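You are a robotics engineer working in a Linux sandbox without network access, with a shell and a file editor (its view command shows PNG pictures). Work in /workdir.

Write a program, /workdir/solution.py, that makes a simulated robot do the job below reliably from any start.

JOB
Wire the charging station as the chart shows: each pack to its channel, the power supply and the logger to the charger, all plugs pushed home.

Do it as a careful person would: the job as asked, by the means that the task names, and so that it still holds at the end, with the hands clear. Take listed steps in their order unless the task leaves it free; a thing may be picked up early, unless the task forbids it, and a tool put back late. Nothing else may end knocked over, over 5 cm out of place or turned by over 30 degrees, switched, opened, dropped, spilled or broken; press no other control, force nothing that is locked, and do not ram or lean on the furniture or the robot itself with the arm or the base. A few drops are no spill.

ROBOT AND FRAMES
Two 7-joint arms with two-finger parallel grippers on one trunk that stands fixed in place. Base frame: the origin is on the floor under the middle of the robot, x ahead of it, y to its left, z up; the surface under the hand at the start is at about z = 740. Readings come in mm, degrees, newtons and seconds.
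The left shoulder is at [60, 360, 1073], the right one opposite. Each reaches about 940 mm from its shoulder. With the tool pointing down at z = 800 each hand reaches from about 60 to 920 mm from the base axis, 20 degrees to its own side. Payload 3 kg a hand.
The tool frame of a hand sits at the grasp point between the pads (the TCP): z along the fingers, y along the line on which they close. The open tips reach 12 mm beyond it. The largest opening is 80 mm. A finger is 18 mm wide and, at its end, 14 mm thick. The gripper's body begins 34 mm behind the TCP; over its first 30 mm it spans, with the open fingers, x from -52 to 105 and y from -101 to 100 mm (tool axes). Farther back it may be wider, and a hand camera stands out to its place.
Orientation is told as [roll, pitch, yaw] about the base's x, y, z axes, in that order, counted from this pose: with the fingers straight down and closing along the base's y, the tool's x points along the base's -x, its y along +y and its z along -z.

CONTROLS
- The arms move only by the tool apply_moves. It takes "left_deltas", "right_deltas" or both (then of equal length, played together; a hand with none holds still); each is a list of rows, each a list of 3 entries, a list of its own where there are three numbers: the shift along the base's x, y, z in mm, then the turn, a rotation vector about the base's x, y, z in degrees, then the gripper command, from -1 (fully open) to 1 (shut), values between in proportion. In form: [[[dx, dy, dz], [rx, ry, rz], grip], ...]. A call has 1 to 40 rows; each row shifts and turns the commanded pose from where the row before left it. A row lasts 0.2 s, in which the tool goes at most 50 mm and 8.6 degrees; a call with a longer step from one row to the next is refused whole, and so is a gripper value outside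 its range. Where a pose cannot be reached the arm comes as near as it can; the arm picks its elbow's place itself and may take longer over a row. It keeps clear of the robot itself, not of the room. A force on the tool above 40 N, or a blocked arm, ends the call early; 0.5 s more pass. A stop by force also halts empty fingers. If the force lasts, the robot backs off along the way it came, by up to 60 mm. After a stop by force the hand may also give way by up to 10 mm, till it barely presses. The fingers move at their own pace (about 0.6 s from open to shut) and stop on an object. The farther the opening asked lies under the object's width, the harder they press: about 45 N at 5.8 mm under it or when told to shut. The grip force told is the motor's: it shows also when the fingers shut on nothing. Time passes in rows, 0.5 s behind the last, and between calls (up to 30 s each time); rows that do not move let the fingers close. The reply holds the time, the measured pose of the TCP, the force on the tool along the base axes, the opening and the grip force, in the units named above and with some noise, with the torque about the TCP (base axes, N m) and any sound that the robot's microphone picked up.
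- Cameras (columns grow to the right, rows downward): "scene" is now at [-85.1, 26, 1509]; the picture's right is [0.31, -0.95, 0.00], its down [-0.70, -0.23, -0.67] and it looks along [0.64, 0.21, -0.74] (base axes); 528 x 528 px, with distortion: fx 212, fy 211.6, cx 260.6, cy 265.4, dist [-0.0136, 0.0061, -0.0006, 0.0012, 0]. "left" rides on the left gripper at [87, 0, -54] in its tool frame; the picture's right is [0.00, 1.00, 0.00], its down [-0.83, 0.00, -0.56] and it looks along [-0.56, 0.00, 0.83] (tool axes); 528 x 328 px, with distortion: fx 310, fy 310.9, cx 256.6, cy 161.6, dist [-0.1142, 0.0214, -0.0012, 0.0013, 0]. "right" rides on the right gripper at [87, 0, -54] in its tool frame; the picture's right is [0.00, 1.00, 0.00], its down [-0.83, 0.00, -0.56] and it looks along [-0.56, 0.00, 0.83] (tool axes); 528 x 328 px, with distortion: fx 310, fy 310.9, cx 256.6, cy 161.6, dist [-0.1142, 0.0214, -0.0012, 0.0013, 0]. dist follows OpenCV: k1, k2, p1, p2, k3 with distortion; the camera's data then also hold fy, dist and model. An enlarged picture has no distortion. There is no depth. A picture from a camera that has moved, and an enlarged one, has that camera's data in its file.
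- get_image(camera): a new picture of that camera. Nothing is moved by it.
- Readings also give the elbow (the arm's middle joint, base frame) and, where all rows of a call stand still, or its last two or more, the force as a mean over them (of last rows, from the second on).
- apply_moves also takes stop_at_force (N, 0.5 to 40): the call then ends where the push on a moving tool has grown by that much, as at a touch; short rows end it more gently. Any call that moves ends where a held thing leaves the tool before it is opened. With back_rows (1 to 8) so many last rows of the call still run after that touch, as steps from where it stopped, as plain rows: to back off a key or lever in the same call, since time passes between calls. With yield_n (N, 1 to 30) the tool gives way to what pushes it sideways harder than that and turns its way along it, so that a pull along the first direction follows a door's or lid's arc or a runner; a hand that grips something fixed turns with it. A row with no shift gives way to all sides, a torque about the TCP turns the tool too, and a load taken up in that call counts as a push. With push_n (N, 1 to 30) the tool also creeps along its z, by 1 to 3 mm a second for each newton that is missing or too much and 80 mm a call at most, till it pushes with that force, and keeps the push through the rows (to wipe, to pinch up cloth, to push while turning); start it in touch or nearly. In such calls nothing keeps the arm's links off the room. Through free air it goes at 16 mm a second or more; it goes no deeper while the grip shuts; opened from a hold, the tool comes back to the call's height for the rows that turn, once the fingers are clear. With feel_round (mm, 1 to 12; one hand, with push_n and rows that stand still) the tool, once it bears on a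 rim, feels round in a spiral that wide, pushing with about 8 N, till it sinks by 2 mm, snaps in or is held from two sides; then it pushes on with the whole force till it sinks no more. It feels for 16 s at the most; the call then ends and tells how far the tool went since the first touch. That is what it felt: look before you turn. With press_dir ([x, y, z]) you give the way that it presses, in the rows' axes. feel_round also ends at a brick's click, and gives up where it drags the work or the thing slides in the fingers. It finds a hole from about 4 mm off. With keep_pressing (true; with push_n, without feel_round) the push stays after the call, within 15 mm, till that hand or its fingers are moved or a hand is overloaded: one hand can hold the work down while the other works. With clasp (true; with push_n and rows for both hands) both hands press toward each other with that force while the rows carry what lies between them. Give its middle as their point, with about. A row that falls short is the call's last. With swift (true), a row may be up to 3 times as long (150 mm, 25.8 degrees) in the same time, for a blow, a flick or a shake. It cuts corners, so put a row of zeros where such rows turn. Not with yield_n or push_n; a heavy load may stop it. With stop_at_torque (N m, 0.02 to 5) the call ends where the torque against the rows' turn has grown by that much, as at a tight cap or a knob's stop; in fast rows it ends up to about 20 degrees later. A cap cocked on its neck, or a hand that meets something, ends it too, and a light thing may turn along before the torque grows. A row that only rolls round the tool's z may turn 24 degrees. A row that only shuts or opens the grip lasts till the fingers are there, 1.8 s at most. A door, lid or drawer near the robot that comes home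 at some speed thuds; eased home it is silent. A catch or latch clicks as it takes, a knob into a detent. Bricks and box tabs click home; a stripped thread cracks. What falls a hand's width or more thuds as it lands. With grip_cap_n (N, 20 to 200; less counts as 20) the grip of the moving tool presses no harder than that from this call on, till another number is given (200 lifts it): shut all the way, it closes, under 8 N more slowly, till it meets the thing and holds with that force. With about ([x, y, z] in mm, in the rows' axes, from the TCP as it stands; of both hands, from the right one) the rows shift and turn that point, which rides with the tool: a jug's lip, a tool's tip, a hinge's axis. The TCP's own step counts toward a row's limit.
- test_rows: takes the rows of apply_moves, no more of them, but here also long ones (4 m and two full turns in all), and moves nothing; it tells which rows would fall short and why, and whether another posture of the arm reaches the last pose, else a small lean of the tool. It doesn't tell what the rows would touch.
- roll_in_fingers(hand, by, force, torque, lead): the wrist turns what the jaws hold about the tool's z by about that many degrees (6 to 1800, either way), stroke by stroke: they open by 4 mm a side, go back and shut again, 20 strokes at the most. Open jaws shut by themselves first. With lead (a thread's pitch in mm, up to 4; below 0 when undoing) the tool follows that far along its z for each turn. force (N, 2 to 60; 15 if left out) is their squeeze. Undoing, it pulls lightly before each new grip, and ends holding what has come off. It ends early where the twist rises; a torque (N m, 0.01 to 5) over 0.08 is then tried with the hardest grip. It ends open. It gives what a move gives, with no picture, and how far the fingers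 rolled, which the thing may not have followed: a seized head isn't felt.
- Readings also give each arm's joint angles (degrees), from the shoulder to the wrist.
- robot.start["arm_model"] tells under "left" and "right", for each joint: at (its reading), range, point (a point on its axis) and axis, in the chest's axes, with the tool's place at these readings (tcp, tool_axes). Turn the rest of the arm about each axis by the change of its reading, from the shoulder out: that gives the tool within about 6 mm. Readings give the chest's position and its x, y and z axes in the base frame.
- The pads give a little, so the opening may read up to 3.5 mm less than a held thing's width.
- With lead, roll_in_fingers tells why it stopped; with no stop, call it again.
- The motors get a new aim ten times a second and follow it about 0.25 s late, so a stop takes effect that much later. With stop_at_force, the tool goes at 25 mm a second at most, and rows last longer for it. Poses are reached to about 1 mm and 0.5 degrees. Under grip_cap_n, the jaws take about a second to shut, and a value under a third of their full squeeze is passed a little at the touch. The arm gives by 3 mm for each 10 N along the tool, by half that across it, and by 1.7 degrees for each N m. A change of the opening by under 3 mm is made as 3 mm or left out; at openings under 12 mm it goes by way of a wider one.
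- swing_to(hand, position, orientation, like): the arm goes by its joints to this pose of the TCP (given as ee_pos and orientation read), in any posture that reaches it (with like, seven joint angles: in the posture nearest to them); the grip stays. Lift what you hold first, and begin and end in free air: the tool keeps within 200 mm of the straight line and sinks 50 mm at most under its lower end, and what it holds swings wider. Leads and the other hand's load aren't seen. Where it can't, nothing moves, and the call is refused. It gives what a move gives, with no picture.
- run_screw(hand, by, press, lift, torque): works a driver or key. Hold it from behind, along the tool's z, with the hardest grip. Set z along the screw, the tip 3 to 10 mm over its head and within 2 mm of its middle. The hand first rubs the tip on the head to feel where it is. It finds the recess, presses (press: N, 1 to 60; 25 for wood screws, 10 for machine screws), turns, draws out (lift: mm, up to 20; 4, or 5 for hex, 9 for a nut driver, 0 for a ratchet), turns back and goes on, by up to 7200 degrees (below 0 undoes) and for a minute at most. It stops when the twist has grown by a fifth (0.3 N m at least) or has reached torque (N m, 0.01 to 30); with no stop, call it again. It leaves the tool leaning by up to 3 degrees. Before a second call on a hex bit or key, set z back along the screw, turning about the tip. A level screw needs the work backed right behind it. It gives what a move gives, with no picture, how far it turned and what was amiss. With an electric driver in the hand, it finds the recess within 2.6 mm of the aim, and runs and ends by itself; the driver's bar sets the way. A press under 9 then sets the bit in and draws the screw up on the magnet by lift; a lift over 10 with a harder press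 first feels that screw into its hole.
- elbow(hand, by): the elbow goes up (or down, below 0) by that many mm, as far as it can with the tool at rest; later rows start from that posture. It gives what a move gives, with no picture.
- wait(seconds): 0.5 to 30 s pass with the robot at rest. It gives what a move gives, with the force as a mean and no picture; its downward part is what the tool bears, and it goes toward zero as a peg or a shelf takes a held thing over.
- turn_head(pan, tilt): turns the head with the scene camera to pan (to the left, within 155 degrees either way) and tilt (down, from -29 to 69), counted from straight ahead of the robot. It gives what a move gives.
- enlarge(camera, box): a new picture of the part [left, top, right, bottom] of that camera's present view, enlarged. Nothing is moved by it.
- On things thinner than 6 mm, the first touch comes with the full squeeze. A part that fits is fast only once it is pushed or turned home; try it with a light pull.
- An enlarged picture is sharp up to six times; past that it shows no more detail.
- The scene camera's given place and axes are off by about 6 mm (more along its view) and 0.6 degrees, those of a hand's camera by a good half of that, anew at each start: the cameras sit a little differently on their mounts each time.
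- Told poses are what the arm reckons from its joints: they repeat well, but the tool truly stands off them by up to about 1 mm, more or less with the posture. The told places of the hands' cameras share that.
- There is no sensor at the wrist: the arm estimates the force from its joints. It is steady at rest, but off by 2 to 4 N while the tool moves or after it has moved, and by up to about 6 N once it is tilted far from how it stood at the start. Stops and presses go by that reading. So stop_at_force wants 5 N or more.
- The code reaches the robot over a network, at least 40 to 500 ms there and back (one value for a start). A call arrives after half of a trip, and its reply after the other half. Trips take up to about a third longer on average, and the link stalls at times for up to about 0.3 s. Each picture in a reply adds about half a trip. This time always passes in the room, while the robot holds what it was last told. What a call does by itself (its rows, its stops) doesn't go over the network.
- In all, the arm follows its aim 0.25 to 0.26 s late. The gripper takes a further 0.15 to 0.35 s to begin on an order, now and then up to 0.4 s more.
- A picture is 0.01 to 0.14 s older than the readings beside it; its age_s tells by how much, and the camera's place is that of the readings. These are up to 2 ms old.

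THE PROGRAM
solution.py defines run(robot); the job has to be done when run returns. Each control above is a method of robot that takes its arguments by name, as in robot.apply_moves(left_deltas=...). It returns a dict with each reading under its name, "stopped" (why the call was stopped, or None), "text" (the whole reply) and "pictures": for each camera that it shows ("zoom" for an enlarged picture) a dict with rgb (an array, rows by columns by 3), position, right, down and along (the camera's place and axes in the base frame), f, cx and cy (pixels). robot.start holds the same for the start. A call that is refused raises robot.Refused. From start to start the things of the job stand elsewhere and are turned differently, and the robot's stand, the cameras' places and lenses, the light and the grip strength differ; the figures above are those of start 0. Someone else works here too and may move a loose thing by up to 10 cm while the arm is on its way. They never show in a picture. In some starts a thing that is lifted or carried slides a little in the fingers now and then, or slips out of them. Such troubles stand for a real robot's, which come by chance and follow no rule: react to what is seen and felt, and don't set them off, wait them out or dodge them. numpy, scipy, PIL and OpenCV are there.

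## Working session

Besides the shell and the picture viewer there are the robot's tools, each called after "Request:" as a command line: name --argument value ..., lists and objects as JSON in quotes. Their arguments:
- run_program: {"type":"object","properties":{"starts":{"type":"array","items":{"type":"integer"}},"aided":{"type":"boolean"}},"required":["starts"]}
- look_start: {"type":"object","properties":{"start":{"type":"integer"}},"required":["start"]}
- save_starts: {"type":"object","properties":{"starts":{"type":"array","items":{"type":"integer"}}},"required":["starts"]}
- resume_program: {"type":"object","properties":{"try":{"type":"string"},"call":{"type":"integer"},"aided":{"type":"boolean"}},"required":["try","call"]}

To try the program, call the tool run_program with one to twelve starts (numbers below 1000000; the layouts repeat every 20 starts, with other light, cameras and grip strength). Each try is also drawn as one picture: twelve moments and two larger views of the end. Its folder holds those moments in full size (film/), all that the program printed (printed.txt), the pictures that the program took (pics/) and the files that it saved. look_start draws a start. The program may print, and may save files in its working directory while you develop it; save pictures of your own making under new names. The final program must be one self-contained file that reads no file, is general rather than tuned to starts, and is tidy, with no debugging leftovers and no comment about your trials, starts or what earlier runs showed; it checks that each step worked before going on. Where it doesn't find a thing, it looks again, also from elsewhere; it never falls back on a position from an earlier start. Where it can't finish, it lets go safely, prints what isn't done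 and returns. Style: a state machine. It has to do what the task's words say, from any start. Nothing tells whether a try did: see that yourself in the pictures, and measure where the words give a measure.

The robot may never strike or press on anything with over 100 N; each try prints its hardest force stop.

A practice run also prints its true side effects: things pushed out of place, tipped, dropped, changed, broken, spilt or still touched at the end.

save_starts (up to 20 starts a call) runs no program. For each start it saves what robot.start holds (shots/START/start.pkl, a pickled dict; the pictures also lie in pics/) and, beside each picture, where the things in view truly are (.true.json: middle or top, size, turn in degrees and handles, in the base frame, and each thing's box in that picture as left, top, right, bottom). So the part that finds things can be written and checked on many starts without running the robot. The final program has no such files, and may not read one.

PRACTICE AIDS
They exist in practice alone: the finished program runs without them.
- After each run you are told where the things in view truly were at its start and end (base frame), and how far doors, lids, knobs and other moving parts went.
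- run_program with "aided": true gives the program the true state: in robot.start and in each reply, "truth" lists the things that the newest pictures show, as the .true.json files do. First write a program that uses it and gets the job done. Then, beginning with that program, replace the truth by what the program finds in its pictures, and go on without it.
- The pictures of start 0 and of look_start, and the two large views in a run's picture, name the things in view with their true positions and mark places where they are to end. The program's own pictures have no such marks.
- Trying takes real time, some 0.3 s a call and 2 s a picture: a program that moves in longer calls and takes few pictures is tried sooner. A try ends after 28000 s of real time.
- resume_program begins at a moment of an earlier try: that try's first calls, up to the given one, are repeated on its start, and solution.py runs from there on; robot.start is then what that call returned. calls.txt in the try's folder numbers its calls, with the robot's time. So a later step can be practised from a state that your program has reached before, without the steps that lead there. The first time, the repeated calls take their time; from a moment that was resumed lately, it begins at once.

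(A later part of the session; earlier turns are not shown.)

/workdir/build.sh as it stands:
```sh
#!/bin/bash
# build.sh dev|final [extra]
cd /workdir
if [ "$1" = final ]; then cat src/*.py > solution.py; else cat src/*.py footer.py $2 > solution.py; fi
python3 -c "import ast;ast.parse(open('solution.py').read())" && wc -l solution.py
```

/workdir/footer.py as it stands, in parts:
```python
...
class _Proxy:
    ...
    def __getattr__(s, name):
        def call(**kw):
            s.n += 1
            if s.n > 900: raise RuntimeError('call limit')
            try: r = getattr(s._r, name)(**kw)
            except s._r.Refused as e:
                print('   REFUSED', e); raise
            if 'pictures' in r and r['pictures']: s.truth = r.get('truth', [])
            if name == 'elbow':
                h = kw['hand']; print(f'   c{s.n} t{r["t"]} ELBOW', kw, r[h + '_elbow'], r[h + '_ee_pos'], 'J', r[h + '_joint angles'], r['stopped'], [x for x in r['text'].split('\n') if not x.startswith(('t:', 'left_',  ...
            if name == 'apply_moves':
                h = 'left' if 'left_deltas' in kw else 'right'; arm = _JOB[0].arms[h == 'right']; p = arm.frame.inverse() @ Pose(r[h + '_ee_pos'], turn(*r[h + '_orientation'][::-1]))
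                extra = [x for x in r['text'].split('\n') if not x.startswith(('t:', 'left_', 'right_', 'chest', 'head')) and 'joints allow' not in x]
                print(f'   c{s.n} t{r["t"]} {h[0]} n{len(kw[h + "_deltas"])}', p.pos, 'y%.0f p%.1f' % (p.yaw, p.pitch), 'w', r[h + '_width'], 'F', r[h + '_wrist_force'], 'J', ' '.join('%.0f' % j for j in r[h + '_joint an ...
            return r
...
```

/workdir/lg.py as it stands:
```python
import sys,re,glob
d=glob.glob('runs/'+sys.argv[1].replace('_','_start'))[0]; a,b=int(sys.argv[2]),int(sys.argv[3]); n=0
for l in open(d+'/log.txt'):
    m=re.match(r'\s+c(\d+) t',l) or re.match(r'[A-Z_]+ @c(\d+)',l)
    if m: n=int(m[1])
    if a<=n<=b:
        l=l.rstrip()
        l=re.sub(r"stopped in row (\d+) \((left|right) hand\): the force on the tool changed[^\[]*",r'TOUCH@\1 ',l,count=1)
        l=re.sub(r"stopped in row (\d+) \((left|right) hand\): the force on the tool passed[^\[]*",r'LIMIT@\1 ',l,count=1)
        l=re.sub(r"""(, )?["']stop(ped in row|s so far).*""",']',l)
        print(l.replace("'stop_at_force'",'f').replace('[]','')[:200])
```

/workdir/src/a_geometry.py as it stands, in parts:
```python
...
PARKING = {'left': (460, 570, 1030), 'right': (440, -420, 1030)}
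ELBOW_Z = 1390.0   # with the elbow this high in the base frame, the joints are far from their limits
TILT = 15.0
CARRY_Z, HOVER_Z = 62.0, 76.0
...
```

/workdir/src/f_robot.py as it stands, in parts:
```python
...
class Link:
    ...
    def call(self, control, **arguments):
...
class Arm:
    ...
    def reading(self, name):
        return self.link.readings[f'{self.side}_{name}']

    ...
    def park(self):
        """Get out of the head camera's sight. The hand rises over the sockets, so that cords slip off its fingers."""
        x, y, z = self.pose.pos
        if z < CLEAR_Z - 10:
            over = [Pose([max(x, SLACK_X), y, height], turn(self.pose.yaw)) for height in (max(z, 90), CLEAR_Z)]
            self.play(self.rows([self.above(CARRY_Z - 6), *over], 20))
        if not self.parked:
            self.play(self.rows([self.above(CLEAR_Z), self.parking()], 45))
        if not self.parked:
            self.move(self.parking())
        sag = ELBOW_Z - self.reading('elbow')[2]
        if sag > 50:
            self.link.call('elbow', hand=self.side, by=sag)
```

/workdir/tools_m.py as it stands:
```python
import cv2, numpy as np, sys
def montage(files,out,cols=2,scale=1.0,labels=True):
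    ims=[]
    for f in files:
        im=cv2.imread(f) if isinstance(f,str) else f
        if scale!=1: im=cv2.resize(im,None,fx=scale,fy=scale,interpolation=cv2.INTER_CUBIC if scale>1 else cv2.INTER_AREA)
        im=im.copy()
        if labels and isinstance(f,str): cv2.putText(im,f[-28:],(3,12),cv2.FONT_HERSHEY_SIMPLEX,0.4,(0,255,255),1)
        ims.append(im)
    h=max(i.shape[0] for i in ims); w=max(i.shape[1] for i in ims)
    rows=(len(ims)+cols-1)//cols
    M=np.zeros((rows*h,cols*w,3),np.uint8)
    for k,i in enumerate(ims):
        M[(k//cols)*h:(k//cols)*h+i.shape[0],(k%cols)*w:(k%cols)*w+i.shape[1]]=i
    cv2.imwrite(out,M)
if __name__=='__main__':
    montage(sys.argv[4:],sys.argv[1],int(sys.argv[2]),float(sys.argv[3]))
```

Request:
resume_program --try "017_start66" --call 262

```text
start 66: the program ran to its end; ended at 628 s after 54 calls; force stops 0; side effects: none; picture: runs/019_start66/film.png
truly, at the start (base frame, mm): black power lead middle [504.0, 250.0, 749.0]; black power plug middle [620.0, 282.0, 746.0], turned -87.0 degrees; black power plug middle [622.0, 232.0, 746.0], turned -88.0 degrees; red charging lead middle [435.0, 344.0, 744.0]; yellow charging plug middle [531.0, 420.0, 746.0], turned -62.0 degrees; yellow charging plug middle [554.0, 377.0, 746.0], turned -65.0 degrees; red charging lead middle [439.0, 274.0, 743.0]; yellow charging plug middle [560.0, 281.0, 746.0], turned -97.0 degrees; yellow charging plug middle [558.0, 235.0, 746.0], turned -97.0 degrees; red charging lead middle [514.0, -69.0, 744.0]; yellow charging plug middle [612.0, 4.0, 746.0], turned -68.0 degrees; yellow charging plug middle [630.0, -40.0, 746.0], turned -68.0 degrees; red charging lead middle [414.0, -32.0, 743.0];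 yellow charging plug middle [536.0, -41.0, 746.0], turned -106.0 degrees; yellow charging plug middle [524.0, -87.0, 746.0], turned -106.0 degrees; white data lead middle [439.0, 130.0, 743.0]
truly, at the end (base frame, mm): black power lead middle [534.0, 327.0, 762.0]; black power plug middle [642.0, 420.0, 772.0], turned -90.0 degrees; black power plug middle [642.0, 225.0, 772.0], turned -90.0 degrees; red charging lead middle [532.0, 246.0, 756.0]; yellow charging plug middle [641.0, 350.0, 772.0], turned -90.0 degrees; yellow charging plug middle [641.0, 145.0, 772.0], turned -90.0 degrees; red charging lead middle [525.0, 250.0, 754.0]; yellow charging plug middle [641.0, 290.0, 772.0], turned -90.0 degrees; yellow charging plug middle [641.0, 185.0, 772.0], turned -90.0 degrees; red charging lead middle [526.0, -8.0, 757.0]; yellow charging plug middle [640.0, 64.0, 772.0], turned -87.0 degrees; yellow charging plug middle [641.0, -40.0, 772.0], turned -90.0 degrees; red charging lead middle [531.0, 5.0, 758.0]; yellow charging plug middle [641.0, 105.0, 772.0], turned -89.0 degrees; yellow charging plug middle [641.0, -100.0, 772.0], turned -90.0 degrees; white data lead middle [532.0, -70.0, 756.0]
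All twelve plugs are home.
```

```bash
cd /workdir && python3 lg.py 019_66 0 2000 | sed -E 's/ w [0-9.]+ F \[[^]]*\]//' | cut -c1-190 | grep -vE "rank|gauge|near"
```

```text
SURVEY @c260
   c261 t503.8 ELBOW {'hand': 'left', 'by': 246.9000000000001} [26.9, 445.9, 1385.8] [459.9, 570.1, 1031.0] J [25.0, -21.4, -50.7, 139.2, -19.9, 56.5, -12.2] None 
CHOOSE @c263
    0a:S9 0b:S7 1a:S1 1b:S5 2a:S2 2b:S4 3a:S10 3b:S6 4a:(-88,-16,-20) 4b:(-105,-61,-19)C 5a:S3 5b:S0
    -> 4b white PLUG_IN goal 11 right cost 5.9 [-112.8  -58.2   14.9] yaw -19 tilt 15 open 29  SLIDE ENTRY [ -8.5 -24.6   0. ]
APPROACH @c263
   c264 t509.6 r n13 [-113.2  -58.2   86.3] y23 p-7.9 J 36 34 6 112 -13 27 29
   c266 t512.7 r n8 [-113.   -58.8   75.7] y-19 p-14.9 J 55 36 -12 112 -14 28 76
TAKE @c267
   c268 t515.1 r n2 [-113.1  -59.    75.5] y-19 p-14.9 J 55 36 -12 112 -14 28 76
   c269 t520.1 r n22 [-113.6  -59.3   28. ] y-22 p-15.2 J 56 42 -13 109 -13 25 80 {f: 8}
   c270 t521.5 r n2 [-113.6  -59.3   28. ] y-22 p-15.2 J 56 42 -13 109 -13 25 81
   c271 t523.6 r n8 [-113.   -59.3   15.3] y-22 p-14.9 J 55 44 -13 109 -13 23 80 {f: 8}
   c272 t525.0 r n2 [-113.5  -59.5   14.8] y-22 p-14.9 J 55 44 -13 109 -13 23 80
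   c273 t526.2 r n3 [-113.8  -59.6   17.1] y-22 p-14.9 J 56 43 -13 109 -13 23 80
   c274 t531.4 r n23 [-143.4  -49.3   19. ] y-22 p-14.9 J 59 42 -14 112 -14 23 83 {f: 6}
GAUGE @c274
   c275 t536.0 r n20 [-125.2 -239.8   62.6] y0 p0.1 J 25 24 2 132 -3 24 30
INSERT @c276
   c277 t539.3 r n11 [ -30.9 -295.7   40.7] y-0 p-13.5 J 24 34 -5 125 -9 9 29
   c278 t544.2 r n29 [ -14.7 -294.7   40.3] y0 p-13.1 J 23 35 -5 122 -9 11 28 {f: 24} TOUCH@22 ['heard: snap']
    push white 11 right OK dev [ 2.   0.2 -0.4]
RELEASE @c278
   c279 t545.6 r n2 [ -14.4 -294.5   40.6] y-0 p-13.1 J 23 35 -5 122 -9 11 28
   c280 t546.8 r n3 [ -18.2 -294.9   76.2] y-0 p-13.1 J 23 30 -5 124 -9 14 28
SURVEY @c280
   c281 t549.4 r n10 [ -18.4 -294.5  199.7] y0 p-0.1 J 15 18 3 115 -1 47 19
   c282 t552.0 r n10 [-209.6 -545.   289.8] y-0 p-0.1 J 1 -26 -10 152 -5 54 -5
CHOOSE @c284
    0a:S9 0b:S7 1a:S1 1b:S5 2a:S2 2b:S4 3a:S10 3b:S6 4a:(-31,2,56) 4b:S11 5a:S3 5b:S0
    -> 4a white PULL goal 8 left cost 15.8 [-100.7  -97.2   12.4] yaw 54 tilt -0 open 13 [-145.1 -192.4   12.4]
APPROACH @c284
   c285 t559.6 l n16 [-100.1  -97.5   76.6] y54 p0.2 J 52 32 -17 117 17 34 77
PINCH @c286
   c287 t563.1 l n14 [-102.8  -95.7   18. ] y54 p-0.1 J 50 39 -14 116 20 27 76 {f: 8}
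   c288 t565.2 l n12 [-102.9  -95.6   12.3] y54 p-0.1 J 50 40 -14 116 20 27 75 {f: 6} TOUCH@8 
   c289 t566.6 l n2 [-102.9  -95.6   12.3] y54 p-0.1 J 50 40 -14 116 20 27 75
PULL @c289
   c290 t567.8 l n3 [-102.7  -95.5   14.9] y54 p-0.1 J 50 39 -14 115 19 28 76
   c291 t576.4 l n40 [-124.6 -146.1   20.6] y46 p0.1 J 52 40 -12 113 17 29 74 {f: 6}
   c292 t583.4 l n32 [-142.6 -189.6   20.9] y39 p0.3 J 55 41 -11 110 15 30 73 {f: 6}
   c293 t584.7 l n2 [-142.6 -189.6   20.9] y39 p0.3 J 55 41 -11 110 15 30 73
SURVEY @c293
   c294 t588.1 l n14 [ -55.6 -189.3  199.8] y39 p0.1 J 51 32 -14 94 9 55 72
   c295 t592.1 l n17 [-191.   445.2  289.9] y-0 p-0.1 J 23 -21 -49 140 -19 56 -14
CHOOSE @c297
    0a:S9 0b:S7 1a:S1 1b:S5 2a:S2 2b:S4 3a:S10 3b:S6 4a:(-64,-98,47) 4b:S11 5a:S3 5b:S0
    -> 4a white PLUG_IN goal 8 left cost 3.0 [ -69.9 -103.4   18.5] yaw 47 tilt 15 open 23
APPROACH @c297
   c298 t598.2 l n15 [ -68.9 -103.8   85.4] y5 p-7.8 J 53 33 -19 116 11 27 33
   c300 t600.6 l n8 [ -70.2 -103.4   76.2] y47 p-15.1 J 71 41 -36 112 14 34 78
TAKE @c301
   c302 t605.5 l n17 [ -71.4 -102.8   17.9] y47 p-15.2 J 68 48 -32 110 16 28 78 {f: 8}
   c303 t606.9 l n2 [ -71.4 -102.8   17.9] y47 p-15.2 J 68 48 -32 110 16 28 78
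GAUGE @c303
   c304 t610.5 l n15 [-125.7 -100.6   62.4] y0 p-0.0 J 50 31 -13 121 13 30 27
INSERT @c305
   c306 t613.6 l n10 [-32.2 -99.3  44.6] y-0 p-15.2 J 51 41 -19 112 11 16 28
   c307 t618.2 l n27 [ -16.1 -100.    44.3] y-0 p-15.0 J 49 43 -18 109 11 18 27 {f: 24} TOUCH@20 ['heard: snap']
    push white 8 left OK dev [ 2.7 -0.3 -0.7]
RELEASE @c307
   c308 t619.6 l n2 [-15.1 -99.8  45.3] y-0 p-15.0 J 49 43 -18 109 11 18 27
   c309 t620.8 l n3 [ -19.3 -100.2   76.7] y-0 p-15.0 J 51 39 -20 111 10 20 28
SURVEY @c309
   c310 t623.6 l n11 [-19.9 -99.7 198.7] y0 p-0.2 J 45 28 -16 100 9 53 25
   c311 t627.3 l n15 [-191.   445.8  290.6] y0 p-0.0 J 20 -20 -46 140 -17 56 -15
FINISH @c313
All twelve plugs are home.
```

```bash
cd /workdir && python3 - <<'E'
p='src/f_robot.py'; s=open(p).read()
s=s.replace("""        sag = ELBOW_Z - self.reading('elbow')[2]
        if sag > 50:
            self.link.call('elbow', hand=self.side, by=sag)
""","""        if self.reading('elbow')[2] < LOW_ELBOW:
            self.link.call('elbow', hand=self.side, by=240)
""")
open(p,'w').write(s)
p='src/a_geometry.py'; s=open(p).read()
s=s.replace("""ELBOW_Z = 1390.0   # with the elbow this high in the base frame, the joints are far from their limits
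""","""LOW_ELBOW = 1370.0  # in the base frame: an elbow that sags further brings the joints near their limits
""")
open(p,'w').write(s)
p='footer.py'; s=open(p).read()
s=s.replace("s.n > 900","s.n > 1300")
open(p,'w').write(s)
E
./build.sh dev
```

```text
2024 solution.py
```

Request:
run_program --starts '[74,75,76,77,78,79,80,81,82,83,86,87]'

```text
start 74: the program ran to its end; ended at 745 s after 347 calls; force stops 1, the hardest at 40 N; side effects: none; picture: runs/020_start74/film.png
truly, at the start (base frame, mm): black power lead middle [477.0, 322.0, 743.0]; black power plug middle [600.0, 319.0, 746.0], turned -103.0 degrees; black power plug middle [590.0, 272.0, 746.0], turned -103.0 degrees; red charging lead middle [493.0, 601.0, 743.0]; yellow charging plug middle [612.0, 570.0, 746.0], turned -116.0 degrees; yellow charging plug middle [591.0, 526.0, 746.0], turned -116.0 degrees; red charging lead middle [491.0, 440.0, 743.0]; yellow charging plug middle [613.0, 455.0, 746.0], turned -94.0 degrees; yellow charging plug middle [609.0, 408.0, 746.0], turned -94.0 degrees; red charging lead middle [476.0, 75.0, 744.0]; yellow charging plug middle [597.0, 76.0, 746.0], turned -103.0 degrees; yellow charging plug middle [591.0, 28.0, 746.0], turned -103.0 degrees; red charging lead middle [382.0, -72.0, 743.0]; yellow charging plug middle [497.0, -30.0, 746.0], turned -81.0 degrees; yellow charging plug middle [505.0, -77.0, 746.0], turned -81.0 degrees; white data lead middle [442.0, 100.0, 743.0]
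truly, at the end (base frame, mm): black power lead middle [537.0, 398.0, 756.0]; black power plug middle [642.0, 520.0, 772.0], turned -90.0 degrees; black power plug middle [642.0, 325.0, 772.0], turned -90.0 degrees; red charging lead middle [523.0, 335.0, 759.0]; yellow charging plug middle [641.0, 390.0, 772.0], turned -90.0 degrees; yellow charging plug middle [641.0, 285.0, 772.0], turned -90.0 degrees; red charging lead middle [535.0, 359.0, 756.0]; yellow charging plug middle [641.0, 450.0, 772.0], turned -90.0 degrees; yellow charging plug middle [641.0, 245.0, 772.0], turned -90.0 degrees; red charging lead middle [532.0, 101.0, 755.0]; yellow charging plug middle [641.0, 205.0, 772.0], turned -90.0 degrees; yellow charging plug middle [641.0, 0.0, 772.0], turned -90.0 degrees; red charging lead middle [523.0, 115.0, 757.0]; yellow charging plug middle [641.0, 165.0, 772.0], turned -90.0 degrees; yellow charging plug middle [641.0, 60.0, 772.0], turned -90.0 degrees; white data lead middle [531.0, 28.0, 756.0]
All twelve plugs are home.

start 75: the program ran to its end; ended at 700 s after 379 calls; force stops 1, the hardest at 40 N; side effects: none; picture: runs/020_start75/film.png
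truly, at the start (base frame, mm): black power lead middle [420.0, 333.0, 743.0]; black power plug middle [540.0, 307.0, 746.0], turned -113.0 degrees; black power plug middle [521.0, 262.0, 746.0], turned -111.0 degrees; red charging lead middle [398.0, 471.0, 743.0]; yellow charging plug middle [504.0, 532.0, 746.0], turned -71.0 degrees; yellow charging plug middle [520.0, 487.0, 746.0], turned -71.0 degrees; red charging lead middle [376.0, 314.0, 745.0]; yellow charging plug middle [473.0, 392.0, 746.0], turned -58.0 degrees; yellow charging plug middle [489.0, 352.0, 746.0], turned -58.0 degrees; red charging lead middle [368.0, 99.0, 743.0]; yellow charging plug middle [490.0, 84.0, 746.0], turned -109.0 degrees; yellow charging plug middle [475.0, 38.0, 746.0], turned -109.0 degrees; red charging lead middle [434.0, -111.0, 743.0]; yellow charging plug middle [535.0, -41.0, 746.0], turned -66.0 degrees; yellow charging plug middle [555.0, -85.0, 746.0], turned -66.0 degrees; white data lead middle [378.0, 173.0, 743.0]
truly, at the end (base frame, mm): black power lead middle [492.0, 408.0, 755.0]; black power plug middle [592.0, 520.0, 772.0], turned -91.0 degrees; black power plug middle [592.0, 325.0, 772.0], turned -90.0 degrees; red charging lead middle [473.0, 336.0, 756.0]; yellow charging plug middle [591.0, 390.0, 772.0], turned -90.0 degrees; yellow charging plug middle [591.0, 285.0, 772.0], turned -90.0 degrees; red charging lead middle [484.0, 354.0, 755.0]; yellow charging plug middle [591.0, 450.0, 772.0], turned -90.0 degrees; yellow charging plug middle [591.0, 245.0, 771.0], turned -90.0 degrees; red charging lead middle [485.0, 85.0, 753.0]; yellow charging plug middle [591.0, 205.0, 771.0], turned -90.0 degrees; yellow charging plug middle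 [591.0, 0.0, 772.0], turned -90.0 degrees; red charging lead middle [479.0, 90.0, 755.0]; yellow charging plug middle [591.0, 165.0, 772.0], turned -90.0 degrees; yellow charging plug middle [591.0, 60.0, 772.0], turned -90.0 degrees; white data lead middle [487.0, 43.0, 761.0]
All twelve plugs are home.

start 76: the program ran to its end; ended at 786 s after 377 calls; force stops 0; side effects: none; picture: runs/020_start76/film.png
truly, at the start (base frame, mm): black power lead middle [519.0, 167.0, 743.0]; black power plug middle [643.0, 170.0, 746.0], turned -100.0 degrees; black power plug middle [635.0, 122.0, 746.0], turned -100.0 degrees; red charging lead middle [575.0, 482.0, 743.0]; yellow charging plug middle [698.0, 480.0, 746.0], turned -102.0 degrees; yellow charging plug middle [688.0, 433.0, 746.0], turned -102.0 degrees; red charging lead middle [610.0, 262.0, 743.0]; yellow charging plug middle [728.0, 298.0, 746.0], turned -84.0 degrees; yellow charging plug middle [733.0, 250.0, 746.0], turned -84.0 degrees; red charging lead middle [614.0, -109.0, 746.0]; yellow charging plug middle [706.0, -29.0, 746.0], turned -63.0 degrees; yellow charging plug middle [728.0, -72.0, 746.0], turned -63.0 degrees; red charging lead middle [512.0, -86.0, 743.0]; yellow charging plug middle [635.0, -83.0, 746.0], turned -100.0 degrees; yellow charging plug middle [627.0, -130.0, 746.0], turned -100.0 degrees; white data lead middle [611.0, 84.0, 743.0]
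truly, at the end (base frame, mm): black power lead middle [631.0, 323.0, 757.0]; black power plug middle [742.0, 420.0, 772.0], turned -90.0 degrees; black power plug middle [742.0, 225.0, 772.0], turned -90.0 degrees; red charging lead middle [632.0, 246.0, 757.0]; yellow charging plug middle [741.0, 350.0, 772.0], turned -90.0 degrees; yellow charging plug middle [741.0, 145.0, 772.0], turned -90.0 degrees; red charging lead middle [623.0, 237.0, 754.0]; yellow charging plug middle [741.0, 290.0, 772.0], turned -90.0 degrees; yellow charging plug middle [741.0, 185.0, 772.0], turned -90.0 degrees; red charging lead middle [624.0, 11.0, 756.0]; yellow charging plug middle [741.0, 65.0, 772.0], turned -90.0 degrees; yellow charging plug middle [741.0, -40.0, 772.0], turned -90.0 degrees; red charging lead middle [631.0, 2.0, 760.0]; yellow charging plug middle [741.0, 105.0, 772.0], turned -90.0 degrees; yellow charging plug middle [741.0, -100.0, 772.0], turned -90.0 degrees; white data lead middle [631.0, -77.0, 755.0]
All twelve plugs are home.

start 77: the program ran to its end; ended at 642 s after 323 calls; force stops 0; side effects: none; picture: runs/020_start77/film.png
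truly, at the start (base frame, mm): black power lead middle [530.0, 179.0, 743.0]; black power plug middle [653.0, 169.0, 746.0], turned -105.0 degrees; black power plug middle [640.0, 123.0, 746.0], turned -105.0 degrees; red charging lead middle [498.0, 494.0, 743.0]; yellow charging plug middle [616.0, 459.0, 746.0], turned -118.0 degrees; yellow charging plug middle [593.0, 417.0, 746.0], turned -118.0 degrees; red charging lead middle [553.0, 305.0, 743.0]; yellow charging plug middle [670.0, 343.0, 746.0], turned -83.0 degrees; yellow charging plug middle [676.0, 295.0, 746.0], turned -83.0 degrees; red charging lead middle [595.0, 26.0, 743.0]; yellow charging plug middle [718.0, 31.0, 746.0], turned -99.0 degrees; yellow charging plug middle [711.0, -17.0, 746.0], turned -99.0 degrees; red charging lead middle [493.0, -26.0, 743.0]; yellow charging plug middle [615.0, -43.0, 746.0], turned -109.0 degrees; yellow charging plug middle [599.0, -88.0, 746.0], turned -109.0 degrees; white data lead middle [581.0, 104.0, 744.0]
truly, at the end (base frame, mm): black power lead middle [630.0, 373.0, 757.0]; black power plug middle [742.0, 275.0, 772.0], turned -90.0 degrees; red charging lead middle [623.0, 286.0, 756.0]; yellow charging plug middle [741.0, 235.0, 772.0], turned -90.0 degrees; red charging lead middle [632.0, 297.0, 755.0]; yellow charging plug middle [741.0, 195.0, 772.0], turned -90.0 degrees; red charging lead middle [625.0, 64.0, 753.0]; yellow charging plug middle [741.0, 115.0, 772.0], turned -90.0 degrees; yellow charging plug middle [741.0, 10.0, 772.0], turned -91.0 degrees; red charging lead middle [632.0, 51.0, 757.0]; yellow charging plug middle [741.0, 155.0, 772.0], turned -90.0 degrees; yellow charging plug middle [741.0, -50.0, 772.0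], turned -90.0 degrees; white data lead middle [645.0, 8.0, 757.0]; white data plug middle [741.0, 75.0, 772.0], turned -90.0 degrees; white data plug middle [742.0, -120.0, 772.0], turned -90.0 degrees; teal mailer left front ear middle [487.0, -431.0, 741.0], turned to -0.0 degrees (shut 90.0, open 0.0)
truly, parts that move: teal mailer left front ear turns from 90 (shut) to 0 (open) degrees: -0 at the start, -0 to -0 on the way, -0 at the end
All twelve plugs are home.

start 78: the program ran to its end; ended at 637 s after 340 calls; force stops 0; side effects: none; picture: runs/020_start78/film.png
truly, at the start (base frame, mm): black power lead middle [513.0, 169.0, 744.0]; black power plug middle [627.0, 202.0, 747.0], turned 108.0 degrees; black power plug middle [633.0, 168.0, 746.0], turned 85.0 degrees; red charging lead middle [398.0, 379.0, 742.0]; yellow charging plug middle [521.0, 383.0, 746.0], turned -99.0 degrees; yellow charging plug middle [513.0, 336.0, 746.0], turned -99.0 degrees; red charging lead middle [524.0, 274.0, 743.0]; yellow charging plug middle [628.0, 339.0, 746.0], turned -69.0 degrees; yellow charging plug middle [645.0, 294.0, 746.0], turned -69.0 degrees; red charging lead middle [483.0, -94.0, 745.0]; yellow charging plug middle [566.0, -5.0, 746.0], turned -56.0 degrees; yellow charging plug middle [598.0, -45.0, 746.0], turned -59.0 degrees; red charging lead middle [511.0, -139.0, 744.0]; yellow charging plug middle [630.0, -170.0, 746.0], turned -117.0 degrees; yellow charging plug middle [609.0, -213.0, 746.0], turned -117.0 degrees; white data lead middle [540.0, 107.0, 744.0]
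truly, at the end (base frame, mm): black power lead middle [582.0, 317.0, 757.0]; black power plug middle [692.0, 225.0, 772.0], turned 90.0 degrees; black power plug middle [692.0, 420.0, 772.0], turned 90.0 degrees; red charging lead middle [573.0, 238.0, 757.0]; yellow charging plug middle [691.0, 290.0, 772.0], turned -90.0 degrees; yellow charging plug middle [691.0, 185.0, 772.0], turned -90.0 degrees; red charging lead middle [582.0, 247.0, 755.0]; yellow charging plug middle [691.0, 350.0, 772.0], turned -90.0 degrees; yellow charging plug middle [691.0, 145.0, 772.0], turned -90.0 degrees; red charging lead middle [577.0, -8.0, 756.0]; yellow charging plug middle [691.0, 65.0, 772.0], turned -90.0 degrees; yellow charging plug middle [691.0, -40.0, 772.0], turned -90.0 degrees; red charging lead middle [582.0, 2.0, 759.0]; yellow charging plug middle [691.0, 105.0, 772.0], turned -90.0 degrees; yellow charging plug middle [691.0, -100.0, 772.0], turned -90.0 degrees; white data lead middle [585.0, -54.0, 755.0]
All twelve plugs are home.

start 79: the program ran to its end; ended at 713 s after 334 calls; force stops 0; side effects: none; picture: runs/020_start79/film.png
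truly, at the start (base frame, mm): black power lead middle [559.0, 89.0, 743.0]; black power plug middle [656.0, 116.0, 746.0], turned -55.0 degrees; black power plug middle [684.0, 77.0, 746.0], turned -55.0 degrees; red charging lead middle [471.0, 430.0, 743.0]; yellow charging plug middle [594.0, 421.0, 746.0], turned -106.0 degrees; yellow charging plug middle [581.0, 375.0, 746.0], turned -106.0 degrees; red charging lead middle [443.0, 276.0, 743.0]; yellow charging plug middle [560.0, 312.0, 746.0], turned -85.0 degrees; yellow charging plug middle [565.0, 264.0, 746.0], turned -85.0 degrees; red charging lead middle [461.0, -34.0, 744.0]; yellow charging plug middle [584.0, -38.0, 746.0], turned -103.0 degrees; yellow charging plug middle [572.0, -87.0, 746.0], turned -102.0 degrees; red charging lead middle [535.0, -95.0, 743.0]; yellow charging plug middle [655.0, -68.0, 746.0], turned -89.0 degrees; yellow charging plug middle [656.0, -116.0, 746.0], turned -89.0 degrees; white data lead middle [466.0, 50.0, 743.0]
truly, at the end (base frame, mm): black power lead middle [588.0, 340.0, 757.0]; black power plug middle [692.0, 225.0, 772.0], turned -90.0 degrees; red charging lead middle [573.0, 240.0, 756.0]; yellow charging plug middle [691.0, 290.0, 772.0], turned -90.0 degrees; yellow charging plug middle [691.0, 185.0, 772.0], turned -90.0 degrees; red charging lead middle [583.0, 250.0, 755.0]; yellow charging plug middle [691.0, 350.0, 772.0], turned -90.0 degrees; yellow charging plug middle [691.0, 145.0, 772.0], turned -90.0 degrees; red charging lead middle [584.0, -3.0, 757.0]; yellow charging plug middle [691.0, 105.0, 772.0], turned -90.0 degrees; yellow charging plug middle [691.0, -100.0, 772.0], turned -90.0 degrees; red charging lead middle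 [574.0, 6.0, 755.0]; yellow charging plug middle [691.0, 65.0, 772.0], turned -90.0 degrees; yellow charging plug middle [691.0, -40.0, 772.0], turned -90.0 degrees; white data lead middle [590.0, -44.0, 760.0]; white data plug middle [692.0, 25.0, 772.0], turned -90.0 degrees
All twelve plugs are home.

start 80: the program ran to its end; ended at 1061 s after 490 calls; force stops 0; side effects: none; picture: runs/020_start80/film.png
truly, at the start (base frame, mm): black power lead middle [603.0, 141.0, 743.0]; black power plug middle [709.0, 198.0, 746.0], turned -67.0 degrees; black power plug middle [728.0, 154.0, 746.0], turned -67.0 degrees; red charging lead middle [580.0, 466.0, 743.0]; yellow charging plug middle [687.0, 526.0, 746.0], turned -72.0 degrees; yellow charging plug middle [702.0, 480.0, 746.0], turned -72.0 degrees; red charging lead middle [608.0, 318.0, 743.0]; yellow charging plug middle [690.0, 409.0, 746.0], turned -53.0 degrees; yellow charging plug middle [719.0, 371.0, 746.0], turned -53.0 degrees; red charging lead middle [532.0, 33.0, 743.0]; yellow charging plug middle [655.0, 35.0, 746.0], turned -99.0 degrees; yellow charging plug middle [646.0, -12.0, 746.0], turned -98.0 degrees; red charging lead middle [600.0, -62.0, 743.0]; yellow charging plug middle [719.0, -33.0, 746.0], turned -88.0 degrees; yellow charging plug middle [721.0, -81.0, 746.0], turned -88.0 degrees; white data lead middle [569.0, 64.0, 744.0]
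truly, at the end (base frame, mm): black power lead middle [631.0, 378.0, 756.0]; black power plug middle [742.0, 275.0, 772.0], turned -90.0 degrees; red charging lead middle [631.0, 297.0, 758.0]; yellow charging plug middle [741.0, 400.0, 772.0], turned -90.0 degrees; yellow charging plug middle [741.0, 195.0, 772.0], turned -90.0 degrees; red charging lead middle [623.0, 286.0, 754.0]; yellow charging plug middle [741.0, 340.0, 772.0], turned -90.0 degrees; yellow charging plug middle [741.0, 235.0, 772.0], turned -90.0 degrees; red charging lead middle [626.0, 52.0, 755.0]; yellow charging plug middle [741.0, 115.0, 772.0], turned -90.0 degrees; yellow charging plug middle [741.0, 10.0, 772.0], turned -90.0 degrees; red charging lead middle [638.0, 30.0, 758.0]; yellow charging plug middle [741.0, 155.0, 772.0], turned -90.0 degrees; yellow charging plug middle [741.0, -50.0, 772.0], turned -90.0 degrees; white data lead middle [637.0, -11.0, 756.0]; white data plug middle [741.0, 75.0, 772.0], turned -90.0 degrees
All twelve plugs are home.

start 81: the program ran to its end; ended at 1918 s after 893 calls; force stops 0; side effects: none; picture: runs/020_start81/film.png
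truly, at the start (base frame, mm): black power lead middle [603.0, 318.0, 745.0]; black power plug middle [722.0, 285.0, 746.0], turned -116.0 degrees; black power plug middle [699.0, 241.0, 746.0], turned -118.0 degrees; red charging lead middle [543.0, 491.0, 743.0]; yellow charging plug middle [666.0, 484.0, 746.0], turned -104.0 degrees; yellow charging plug middle [654.0, 438.0, 746.0], turned -104.0 degrees; red charging lead middle [643.0, 313.0, 743.0]; yellow charging plug middle [749.0, 375.0, 746.0], turned -71.0 degrees; yellow charging plug middle [764.0, 329.0, 746.0], turned -70.0 degrees; red charging lead middle [584.0, 32.0, 743.0]; yellow charging plug middle [706.0, 28.0, 746.0], turned -103.0 degrees; yellow charging plug middle [696.0, -19.0, 746.0], turned -103.0 degrees; red charging lead middle [615.0, -128.0, 743.0]; yellow charging plug middle [731.0, -90.0, 746.0], turned -83.0 degrees; yellow charging plug middle [737.0, -138.0, 746.0], turned -83.0 degrees; white data lead middle [657.0, 143.0, 743.0]
truly, at the end (base frame, mm): black power lead middle [718.0, 356.0, 758.0]; black power plug middle [792.0, 470.0, 772.0], turned 91.0 degrees; black power plug middle [792.0, 275.0, 772.0], turned -90.0 degrees; red charging lead middle [677.0, 299.0, 768.0]; yellow charging plug middle [791.0, 340.0, 772.0], turned -90.0 degrees; yellow charging plug middle [791.0, 235.0, 772.0], turned -90.0 degrees; red charging lead middle [700.0, 345.0, 758.0]; yellow charging plug middle [791.0, 400.0, 772.0], turned -90.0 degrees; yellow charging plug middle [763.0, 189.0, 751.0], turned -148.0 degrees; red charging lead middle [686.0, 41.0, 758.0]; yellow charging plug middle [791.0, 155.0, 772.0], turned -90.0 degrees; yellow charging plug middle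 [791.0, -50.0, 772.0], turned -90.0 degrees; red charging lead middle [676.0, 44.0, 758.0]; yellow charging plug middle [791.0, 115.0, 772.0], turned -90.0 degrees; yellow charging plug middle [791.0, 10.0, 772.0], turned -90.0 degrees; white data lead middle [686.0, 0.0, 756.0]
truly, parts that move: teal mailer left inner wall turns from 90 (shut) to 0 (open) degrees: 0 at the start, 0 to 0 on the way, 0 at the end; teal mailer left front ear turns from 90 (shut) to 0 (open) degrees: -0 at the start, -0 to -0 on the way, -0 at the end; teal mailer front wall turns from 90 (shut) to 0 (open) degrees: 0 at the start, 0 to 0 on the way, 0 at the end
Not done: the right plug is not home in channel 2

start 82: the program ran to its end; ended at 617 s after 335 calls; force stops 0; side effects: none; picture: runs/020_start82/film.png
truly, at the start (base frame, mm): black power lead middle [470.0, 127.0, 743.0]; black power plug middle [573.0, 195.0, 746.0], turned -68.0 degrees; black power plug middle [591.0, 150.0, 746.0], turned -68.0 degrees; red charging lead middle [483.0, 373.0, 743.0]; yellow charging plug middle [604.0, 396.0, 746.0], turned -91.0 degrees; yellow charging plug middle [603.0, 348.0, 746.0], turned -91.0 degrees; red charging lead middle [521.0, 249.0, 743.0]; yellow charging plug middle [631.0, 306.0, 746.0], turned -74.0 degrees; yellow charging plug middle [644.0, 260.0, 746.0], turned -74.0 degrees; red charging lead middle [452.0, -8.0, 745.0]; yellow charging plug middle [578.0, -4.0, 746.0], turned -98.0 degrees; yellow charging plug middle [565.0, -51.0, 746.0], turned -95.0 degrees; red charging lead middle [508.0, -152.0, 743.0]; yellow charging plug middle [630.0, -133.0, 746.0], turned -92.0 degrees; yellow charging plug middle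 [628.0, -181.0, 746.0], turned -92.0 degrees; white data lead middle [531.0, -16.0, 743.0]
truly, at the end (base frame, mm): black power lead middle [580.0, 323.0, 758.0]; black power plug middle [692.0, 225.0, 772.0], turned -90.0 degrees; red charging lead middle [582.0, 247.0, 758.0]; yellow charging plug middle [691.0, 350.0, 772.0], turned -90.0 degrees; yellow charging plug middle [691.0, 145.0, 772.0], turned -90.0 degrees; red charging lead middle [574.0, 241.0, 754.0]; yellow charging plug middle [691.0, 290.0, 772.0], turned -90.0 degrees; yellow charging plug middle [691.0, 185.0, 772.0], turned -90.0 degrees; red charging lead middle [583.0, -9.0, 756.0]; yellow charging plug middle [691.0, 105.0, 772.0], turned -90.0 degrees; yellow charging plug middle [691.0, -100.0, 772.0], turned -90.0 degrees; red charging lead middle [573.0, 15.0, 757.0]; yellow charging plug middle [691.0, 65.0, 772.0], turned -90.0 degrees; yellow charging plug middle [691.0, -40.0, 772.0], turned -90.0 degrees; white data lead middle [589.0, -55.0, 756.0]; white data plug middle [692.0, 25.0, 772.0], turned -90.0 degrees
All twelve plugs are home.

start 83: the program ran to its end; ended at 736 s after 377 calls; force stops 0; side effects: none; picture: runs/020_start83/film.png
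truly, at the start (base frame, mm): black power lead middle [589.0, 189.0, 743.0]; black power plug middle [701.0, 244.0, 746.0], turned -80.0 degrees; black power plug middle [709.0, 197.0, 746.0], turned -80.0 degrees; red charging lead middle [527.0, 465.0, 743.0]; yellow charging plug middle [649.0, 448.0, 746.0], turned -109.0 degrees; yellow charging plug middle [633.0, 403.0, 746.0], turned -109.0 degrees; red charging lead middle [502.0, 262.0, 743.0]; yellow charging plug middle [624.0, 280.0, 746.0], turned -93.0 degrees; yellow charging plug middle [621.0, 232.0, 746.0], turned -93.0 degrees; red charging lead middle [489.0, -50.0, 743.0]; yellow charging plug middle [604.0, -8.0, 746.0], turned -81.0 degrees; yellow charging plug middle [611.0, -55.0, 746.0], turned -81.0 degrees; red charging lead middle [587.0, -102.0, 743.0]; yellow charging plug middle [713.0, -107.0, 746.0], turned -119.0 degrees; yellow charging plug middle [689.0, -149.0, 746.0], turned -119.0 degrees; white data lead middle [520.0, 73.0, 743.0]
truly, at the end (base frame, mm): black power lead middle [639.0, 303.0, 755.0]; red charging lead middle [623.0, 235.0, 756.0]; yellow charging plug middle [741.0, 185.0, 772.0], turned -90.0 degrees; red charging lead middle [634.0, 259.0, 756.0]; yellow charging plug middle [741.0, 145.0, 772.0], turned -90.0 degrees; red charging lead middle [627.0, -6.0, 754.0]; yellow charging plug middle [741.0, 65.0, 772.0], turned -90.0 degrees; yellow charging plug middle [741.0, -40.0, 772.0], turned -90.0 degrees; red charging lead middle [633.0, -9.0, 759.0]; yellow charging plug middle [741.0, 105.0, 772.0], turned -90.0 degrees; yellow charging plug middle [741.0, -100.0, 772.0], turned -90.0 degrees; white data lead middle [634.0, -57.0, 755.0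]; white data plug middle [742.0, 25.0, 772.0], turned -90.0 degrees; white data plug middle [741.0, -170.0, 772.0], turned -90.0 degrees; teal mailer left front ear middle [487.0, -481.0, 741.0], turned to -0.0 degrees (shut 90.0, open 0.0); teal mailer left inner wall middle [569.0, -408.0, 741.0], turned to 0.0 degrees (shut 90.0, open 0.0)
truly, parts that move: teal mailer left front ear turns from 90 (shut) to 0 (open) degrees: -0 at the start, -0 to -0 on the way, -0 at the end; teal mailer left inner wall turns from 90 (shut) to 0 (open) degrees: 0 at the start, 0 to 0 on the way, 0 at the end
All twelve plugs are home.

start 86: the program crashed; ended at 3274 s after 1300 calls; force stops 3, the hardest at 41 N; side effects: charge lead0 a on the floor; charge lead0 b on the floor; picture: runs/020_start86/film.png
truly, at the start (base frame, mm): black power lead middle [504.0, 250.0, 749.0]; black power plug middle [620.0, 282.0, 746.0], turned -87.0 degrees; black power plug middle [622.0, 232.0, 746.0], turned -88.0 degrees; red charging lead middle [435.0, 344.0, 744.0]; yellow charging plug middle [531.0, 420.0, 746.0], turned -62.0 degrees; yellow charging plug middle [554.0, 377.0, 746.0], turned -65.0 degrees; red charging lead middle [439.0, 274.0, 743.0]; yellow charging plug middle [560.0, 281.0, 746.0], turned -97.0 degrees; yellow charging plug middle [558.0, 235.0, 746.0], turned -97.0 degrees; red charging lead middle [514.0, -69.0, 744.0]; yellow charging plug middle [612.0, 4.0, 746.0], turned -68.0 degrees; yellow charging plug middle [630.0, -40.0, 746.0], turned -68.0 degrees; red charging lead middle [414.0, -32.0, 743.0]; yellow charging plug middle [536.0, -41.0, 746.0], turned -106.0 degrees; yellow charging plug middle [524.0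, -87.0, 746.0], turned -106.0 degrees; white data lead middle [439.0, 130.0, 743.0]
truly, at the end (base frame, mm): red charging lead middle [524.0, 254.0, 749.0]; yellow charging plug middle [627.0, 150.0, 746.0], turned -109.0 degrees; red charging lead middle [535.0, 245.0, 759.0]; yellow charging plug middle [641.0, 185.0, 772.0], turned -90.0 degrees; red charging lead middle [501.0, -47.0, 753.0]; yellow charging plug middle [563.0, 76.0, 746.0], turned -46.0 degrees; yellow charging plug middle [641.0, -100.0, 772.0], turned -90.0 degrees; red charging lead middle [418.0, -28.0, 743.0]; yellow charging plug middle [537.0, -39.0, 746.0], turned -103.0 degrees; yellow charging plug middle [535.0, -58.0, 746.0], turned -94.0 degrees; white data lead middle [488.0, -85.0, 747.0]; white data plug middle [546.0, 16.0, 748.0], turned -100.0 degrees; white data plug middle [632.0, -159.0, 746.0], turned -94.0 degrees; teal mailer left inner wall middle [469.0, -408.0, 741.0], turned to 0.0 degrees (shut 90.0, open 0.0); teal mailer left wall top middle [469.0, -440.0, 741.0], turned to 0.0 degrees (shut 90.0, open 0.0); wiring chart middle [834.0, 114.0, 911.0], turned -93.0 degrees
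truly, parts that move: teal mailer left inner wall turns from 90 (shut) to 0 (open) degrees: 0 at the start, 0 to 0 on the way, 0 at the end; teal mailer left wall top turns from 90 (shut) to 0 (open) degrees: 0 at the start, 0 to 0 on the way, 0 at the end
Traceback (most recent call last):
  File "solution.py", line 2010, in run
    _EXTRA(job) if '_EXTRA' in globals() else job.run()
                                              ~~~~~~~^^
  File "solution.py", line 1485, in run
    state = getattr(self, state.name.lower())()
  File "solution.py", line 1954, in g
    try: return f(self)
                ~^^^^^^
  File "solution.py", line 1581, in survey
    arm.park()
    ~~~~~~~~^^
  File "solution.py", line 1425, in park
    self.play(self.rows([self.above(CARRY_Z - 6), *over], 20))
    ~~~~~~~~~^^^^^^^^^^^^^^^^^^^^^^^^^^^^^^^^^^^^^^^^^^^^^^^^^
  File "solution.py", line 1385, in play
    if self.link.call('apply_moves', **{f'{self.side}_deltas': rows[first:first + 40]}, **options)['stopped']:
       ~~~~~~~~~~~~~~^^^^^^^^^^^^^^^^^^^^^^^^^^^^^^^^^^^^^^^^^^^^^^^^^^^^^^^^^^^^^^^^^^^^^^^^^^^^^
  File "solution.py", line 1325, in call
    reply = getattr(self.robot, control)(**arguments)
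  File "solution.py", line 1926, in call
    if s.n > 1300: raise RuntimeError('call limit')
                   ^^^^^^^^^^^^^^^^^^^^^^^^^^^^^^^^
RuntimeError: call limit

start 87: the program ran to its end; ended at 1092 s after 528 calls; force stops 1, the hardest at 40 N; side effects: none; picture: runs/020_start87/film.png
truly, at the start (base frame, mm): black power lead middle [503.0, 149.0, 743.0]; black power plug middle [624.0, 175.0, 746.0], turned -89.0 degrees; black power plug middle [625.0, 127.0, 746.0], turned -89.0 degrees; red charging lead middle [498.0, 364.0, 743.0]; yellow charging plug middle [615.0, 404.0, 746.0], turned -85.0 degrees; yellow charging plug middle [620.0, 355.0, 746.0], turned -84.0 degrees; red charging lead middle [561.0, 325.0, 744.0]; yellow charging plug middle [677.0, 285.0, 746.0], turned -121.0 degrees; yellow charging plug middle [652.0, 243.0, 746.0], turned -121.0 degrees; red charging lead middle [452.0, -19.0, 743.0]; yellow charging plug middle [575.0, -15.0, 746.0], turned -100.0 degrees; yellow charging plug middle [567.0, -63.0, 746.0], turned -100.0 degrees; red charging lead middle [516.0, -147.0, 743.0]; yellow charging plug middle [631.0, -102.0, 746.0], turned -80.0 degrees; yellow charging plug middle [639.0, -149.0, 746.0], turned -80.0 degrees; white data lead middle [567.0, 9.0, 743.0]
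truly, at the end (base frame, mm): black power lead middle [586.0, 301.0, 758.0]; black power plug middle [692.0, 225.0, 772.0], turned -90.0 degrees; red charging lead middle [613.0, 253.0, 762.0]; yellow charging plug middle [691.0, 350.0, 772.0], turned -90.0 degrees; yellow charging plug middle [691.0, 145.0, 772.0], turned -90.0 degrees; red charging lead middle [602.0, 208.0, 759.0]; yellow charging plug middle [691.0, 290.0, 772.0], turned -90.0 degrees; yellow charging plug middle [691.0, 185.0, 772.0], turned -90.0 degrees; red charging lead middle [577.0, 2.0, 755.0]; yellow charging plug middle [691.0, 65.0, 772.0], turned -90.0 degrees; yellow charging plug middle [691.0, -40.0, 772.0], turned -90.0 degrees; red charging lead middle [582.0, 2.0, 758.0]; yellow charging plug middle [691.0, 105.0, 772.0], turned -90.0 degrees; yellow charging plug middle [691.0, -100.0, 772.0], turned -90.0 degrees; white data lead middle [592.0, -46.0, 756.0]; white data plug middle [691.0, 25.0, 772.0], turned -90.0 degrees
All twelve plugs are home.
```

```bash
cd /workdir && cp solution.py old/sol_020.py && python3 show.py 020_86 | cut -c1-200 | head -70
```

```text
c43 0b y PLUG_IN>7 l 0.3 |ok
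c59 0a y PLUG_IN>9 r 2.5 SLIDE |ok
c77 5a b PLUG_IN>3 l 0.8 |feel |ok
c94 3a y PLUG_IN>5 l 0.0 |ok
c111 3b y PLUG_IN>1 l 0.0 |laydown
c126 5b b PLUG_IN>0 l 0.0 SLIDE |feel |MISS[-6.7 -5.1 -7.4] |MISS[ 5.   0.3 -8.7] |laydown
c153 3b y PLUG_IN>1 l 1.0 |ok
c169 5b b PLUG_IN>0 l 1.3 |laydown
c184 5b b PLUG_IN>0 l 2.0 |MISS[ 9.8 -0.1 -6.5] |MISS[10.5 -0.5 -1.8] |laydown
c209 1a y PLUG_IN>2 l 0.6 |TAKE: something is in the way of the yellow plug
c219 4b w PLUG_IN>11 r 5.5 SLIDE ENTRY |ok
c240 (unseen 2a) 4a w PULL>8 l 12.8
c252 4a w PLUG_IN>8 l 5.5 ENTRY |laydown
c270 4a w PLUG_IN>8 l 3.7 ENTRY |laydown
c288 1a y PLUG_IN>2 l 3.1 |ok
c304 1b y PLUG_IN>4 l 2.9 ENTRY |ok
c323 5b b PLUG_IN>0 l 3.7 |MISS[10.6  0.2 -7.2] |laydown
c344 4a w PLUG_IN>8 l 5.7 ENTRY |TAKE: something is in the way of the white plug
c357 5b b PLUG_IN>0 l 4.9 |laydown
c372 4a w PLUG_IN>8 l 9.4 SLIDE ENTRY |TAKE: the fingers did not get a clean hold of the white lead
c388 5b b PLUG_IN>0 l 6.5 |laydown
c403 4a w PLUG_IN>8 l 9.7 SLIDE ENTRY |TAKE: the fingers did not get a clean hold of the white lead
c418 5b b SHIFT>0 l 7.1 |laydown
c432 5b b PULL>0 l 7.3 |POP@c442
c444 5a b PRESS>3 l 0.0 |PRESS: the fingers did not get a clean hold of a black plug
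c455 5a b PRESS>3 l 7.0 |PRESS: the fingers did not get a clean hold of a black plug
c466 5a b PRESS>3 l 14.0 |PRESS: the fingers did not get a clean hold of a black plug
c477 4b w PRESS>11 l 0.0 |POP@c483 |ok
c491 3a y PRESS>5 l 0.0 |PRESS: the left hand did not get there |POP@c504
c510 3a y PRESS>5 l 7.0 |PRESS: the fingers did not get a clean hold of a yellow plug
c521 3a y PRESS>5 l 14.0 |PRESS: the fingers did not get a clean hold of a yellow plug
c532 0b y PRESS>7 l 0.0 |POP@c538 |ok
c545 4b w PRESS>11 l 0.0 |POP@c551 |ok
c558 1b y PRESS>4 l 0.0 |POP@c564 |MISS[ 1.2 -0.9 -1. ] |laydown
c576 3b y PRESS>1 l 0.0 |POP@c582 |ok
c589 0a y PRESS>9 l 0.0 |PRESS: the left hand did not get there |POP@c596
c602 0a y PRESS>9 l 7.0 |PRESS: the fingers did not get a clean hold of a yellow plug
c613 0a y PRESS>9 l 14.0 |PRESS: the fingers did not get a clean hold of a yellow plug
c624 0b y PRESS>7 l 0.0 |POP@c630 |ok
c637 4b w PRESS>11 l 0.0 |PRESS: the left hand did not get there |POP@c644
c650 4b w PRESS>11 l 7.0 |PRESS: the fingers did not get a clean hold of a white plug
c661 4b w PRESS>11 l 14.0 |PRESS: the fingers did not get a clean hold of a white plug
c672 0b y PRESS>7 l 0.0 |PRESS: the left hand did not get there |POP@c679
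c685 (unseen 1b) 0b y PRESS>7 l 7.0 |PRESS: the fingers did not get a clean hold of a yellow plug
c696 (unseen 1b) 0b y PRESS>7 l 14.0 |PRESS: the fingers did not get a clean hold of a yellow plug
c707 3b y PRESS>1 l 0.0 |POP@c713 |ok
c720 1a y PRESS>2 l 0.0 |POP@c726 |ok
c733 1b y PULL>4 l 17.2 ENTRY
c749 (unseen 1b) 4a w PLUG_IN>8 l 5.0 |laydown
c765 1b y PULL>4 l 20.5 ENTRY
c781 1b y PULL>4 l 18.0 ENTRY
c797 2a y PULL>6 l 15.5 ENTRY
c813 2a y PLUG_IN>6 l 7.1 SLIDE ENTRY |laydown
c831 2a y PLUG_IN>6 l 9.5 SLIDE ENTRY |feel |MISS[15.6 -4.5 -1.2] |MISS[ 6.4 -1.9 -0.6] |laydown
c862 2b y PULL>10 r 14.1 ENTRY |PINCH: something is in the way of the yellow plug
c873 1b y PULL>4 l 20.1 ENTRY
c889 2b y PULL>10 r 17.7 ENTRY
c905 2a y PLUG_IN>6 l 11.1 ENTRY |ok
c924 1b y SHIFT>4 l 19.3 ENTRY |laydown
c940 1b y PLUG_IN>4 l 0.0 |feel |MISS[-8.6  1.2 -1.7] |laydown
c961 2b y PLUG_IN>10 r 3.0 |ok
c977 4a w SHIFT>8 l 11.7 ENTRY |laydown |POP@c987
c993 (unseen 5b) 2a y PRESS>6 l 0.0 |PRESS: the fingers did not get a clean hold of a yellow plug
c1004 2a y PRESS>6 l 7.0 |PRESS: the fingers did not get a clean hold of a yellow plug
c1015 2a y PRESS>6 l 14.0 |PRESS: the fingers did not get a clean hold of a yellow plug
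c1026 2b y PRESS>10 l 0.0 |PRESS: the left hand did not get there |POP@c1033
c1039 (unseen 5b) 2b y PRESS>10 l 7.0 |PRESS: the fingers did not get a clean hold of a yellow plug
c1050 (unseen 5b) 2b y PRESS>10 l 14.0 |THUD@c1051 |PRESS: a yellow plug has come out
c1059 (unseen 5b) 3b y PRESS>1 l 0.0 |POP@c1065 |ok
c1072 (unseen 5b) 1a y PRESS>2 l 0.0 |POP@c1078 |ok
```

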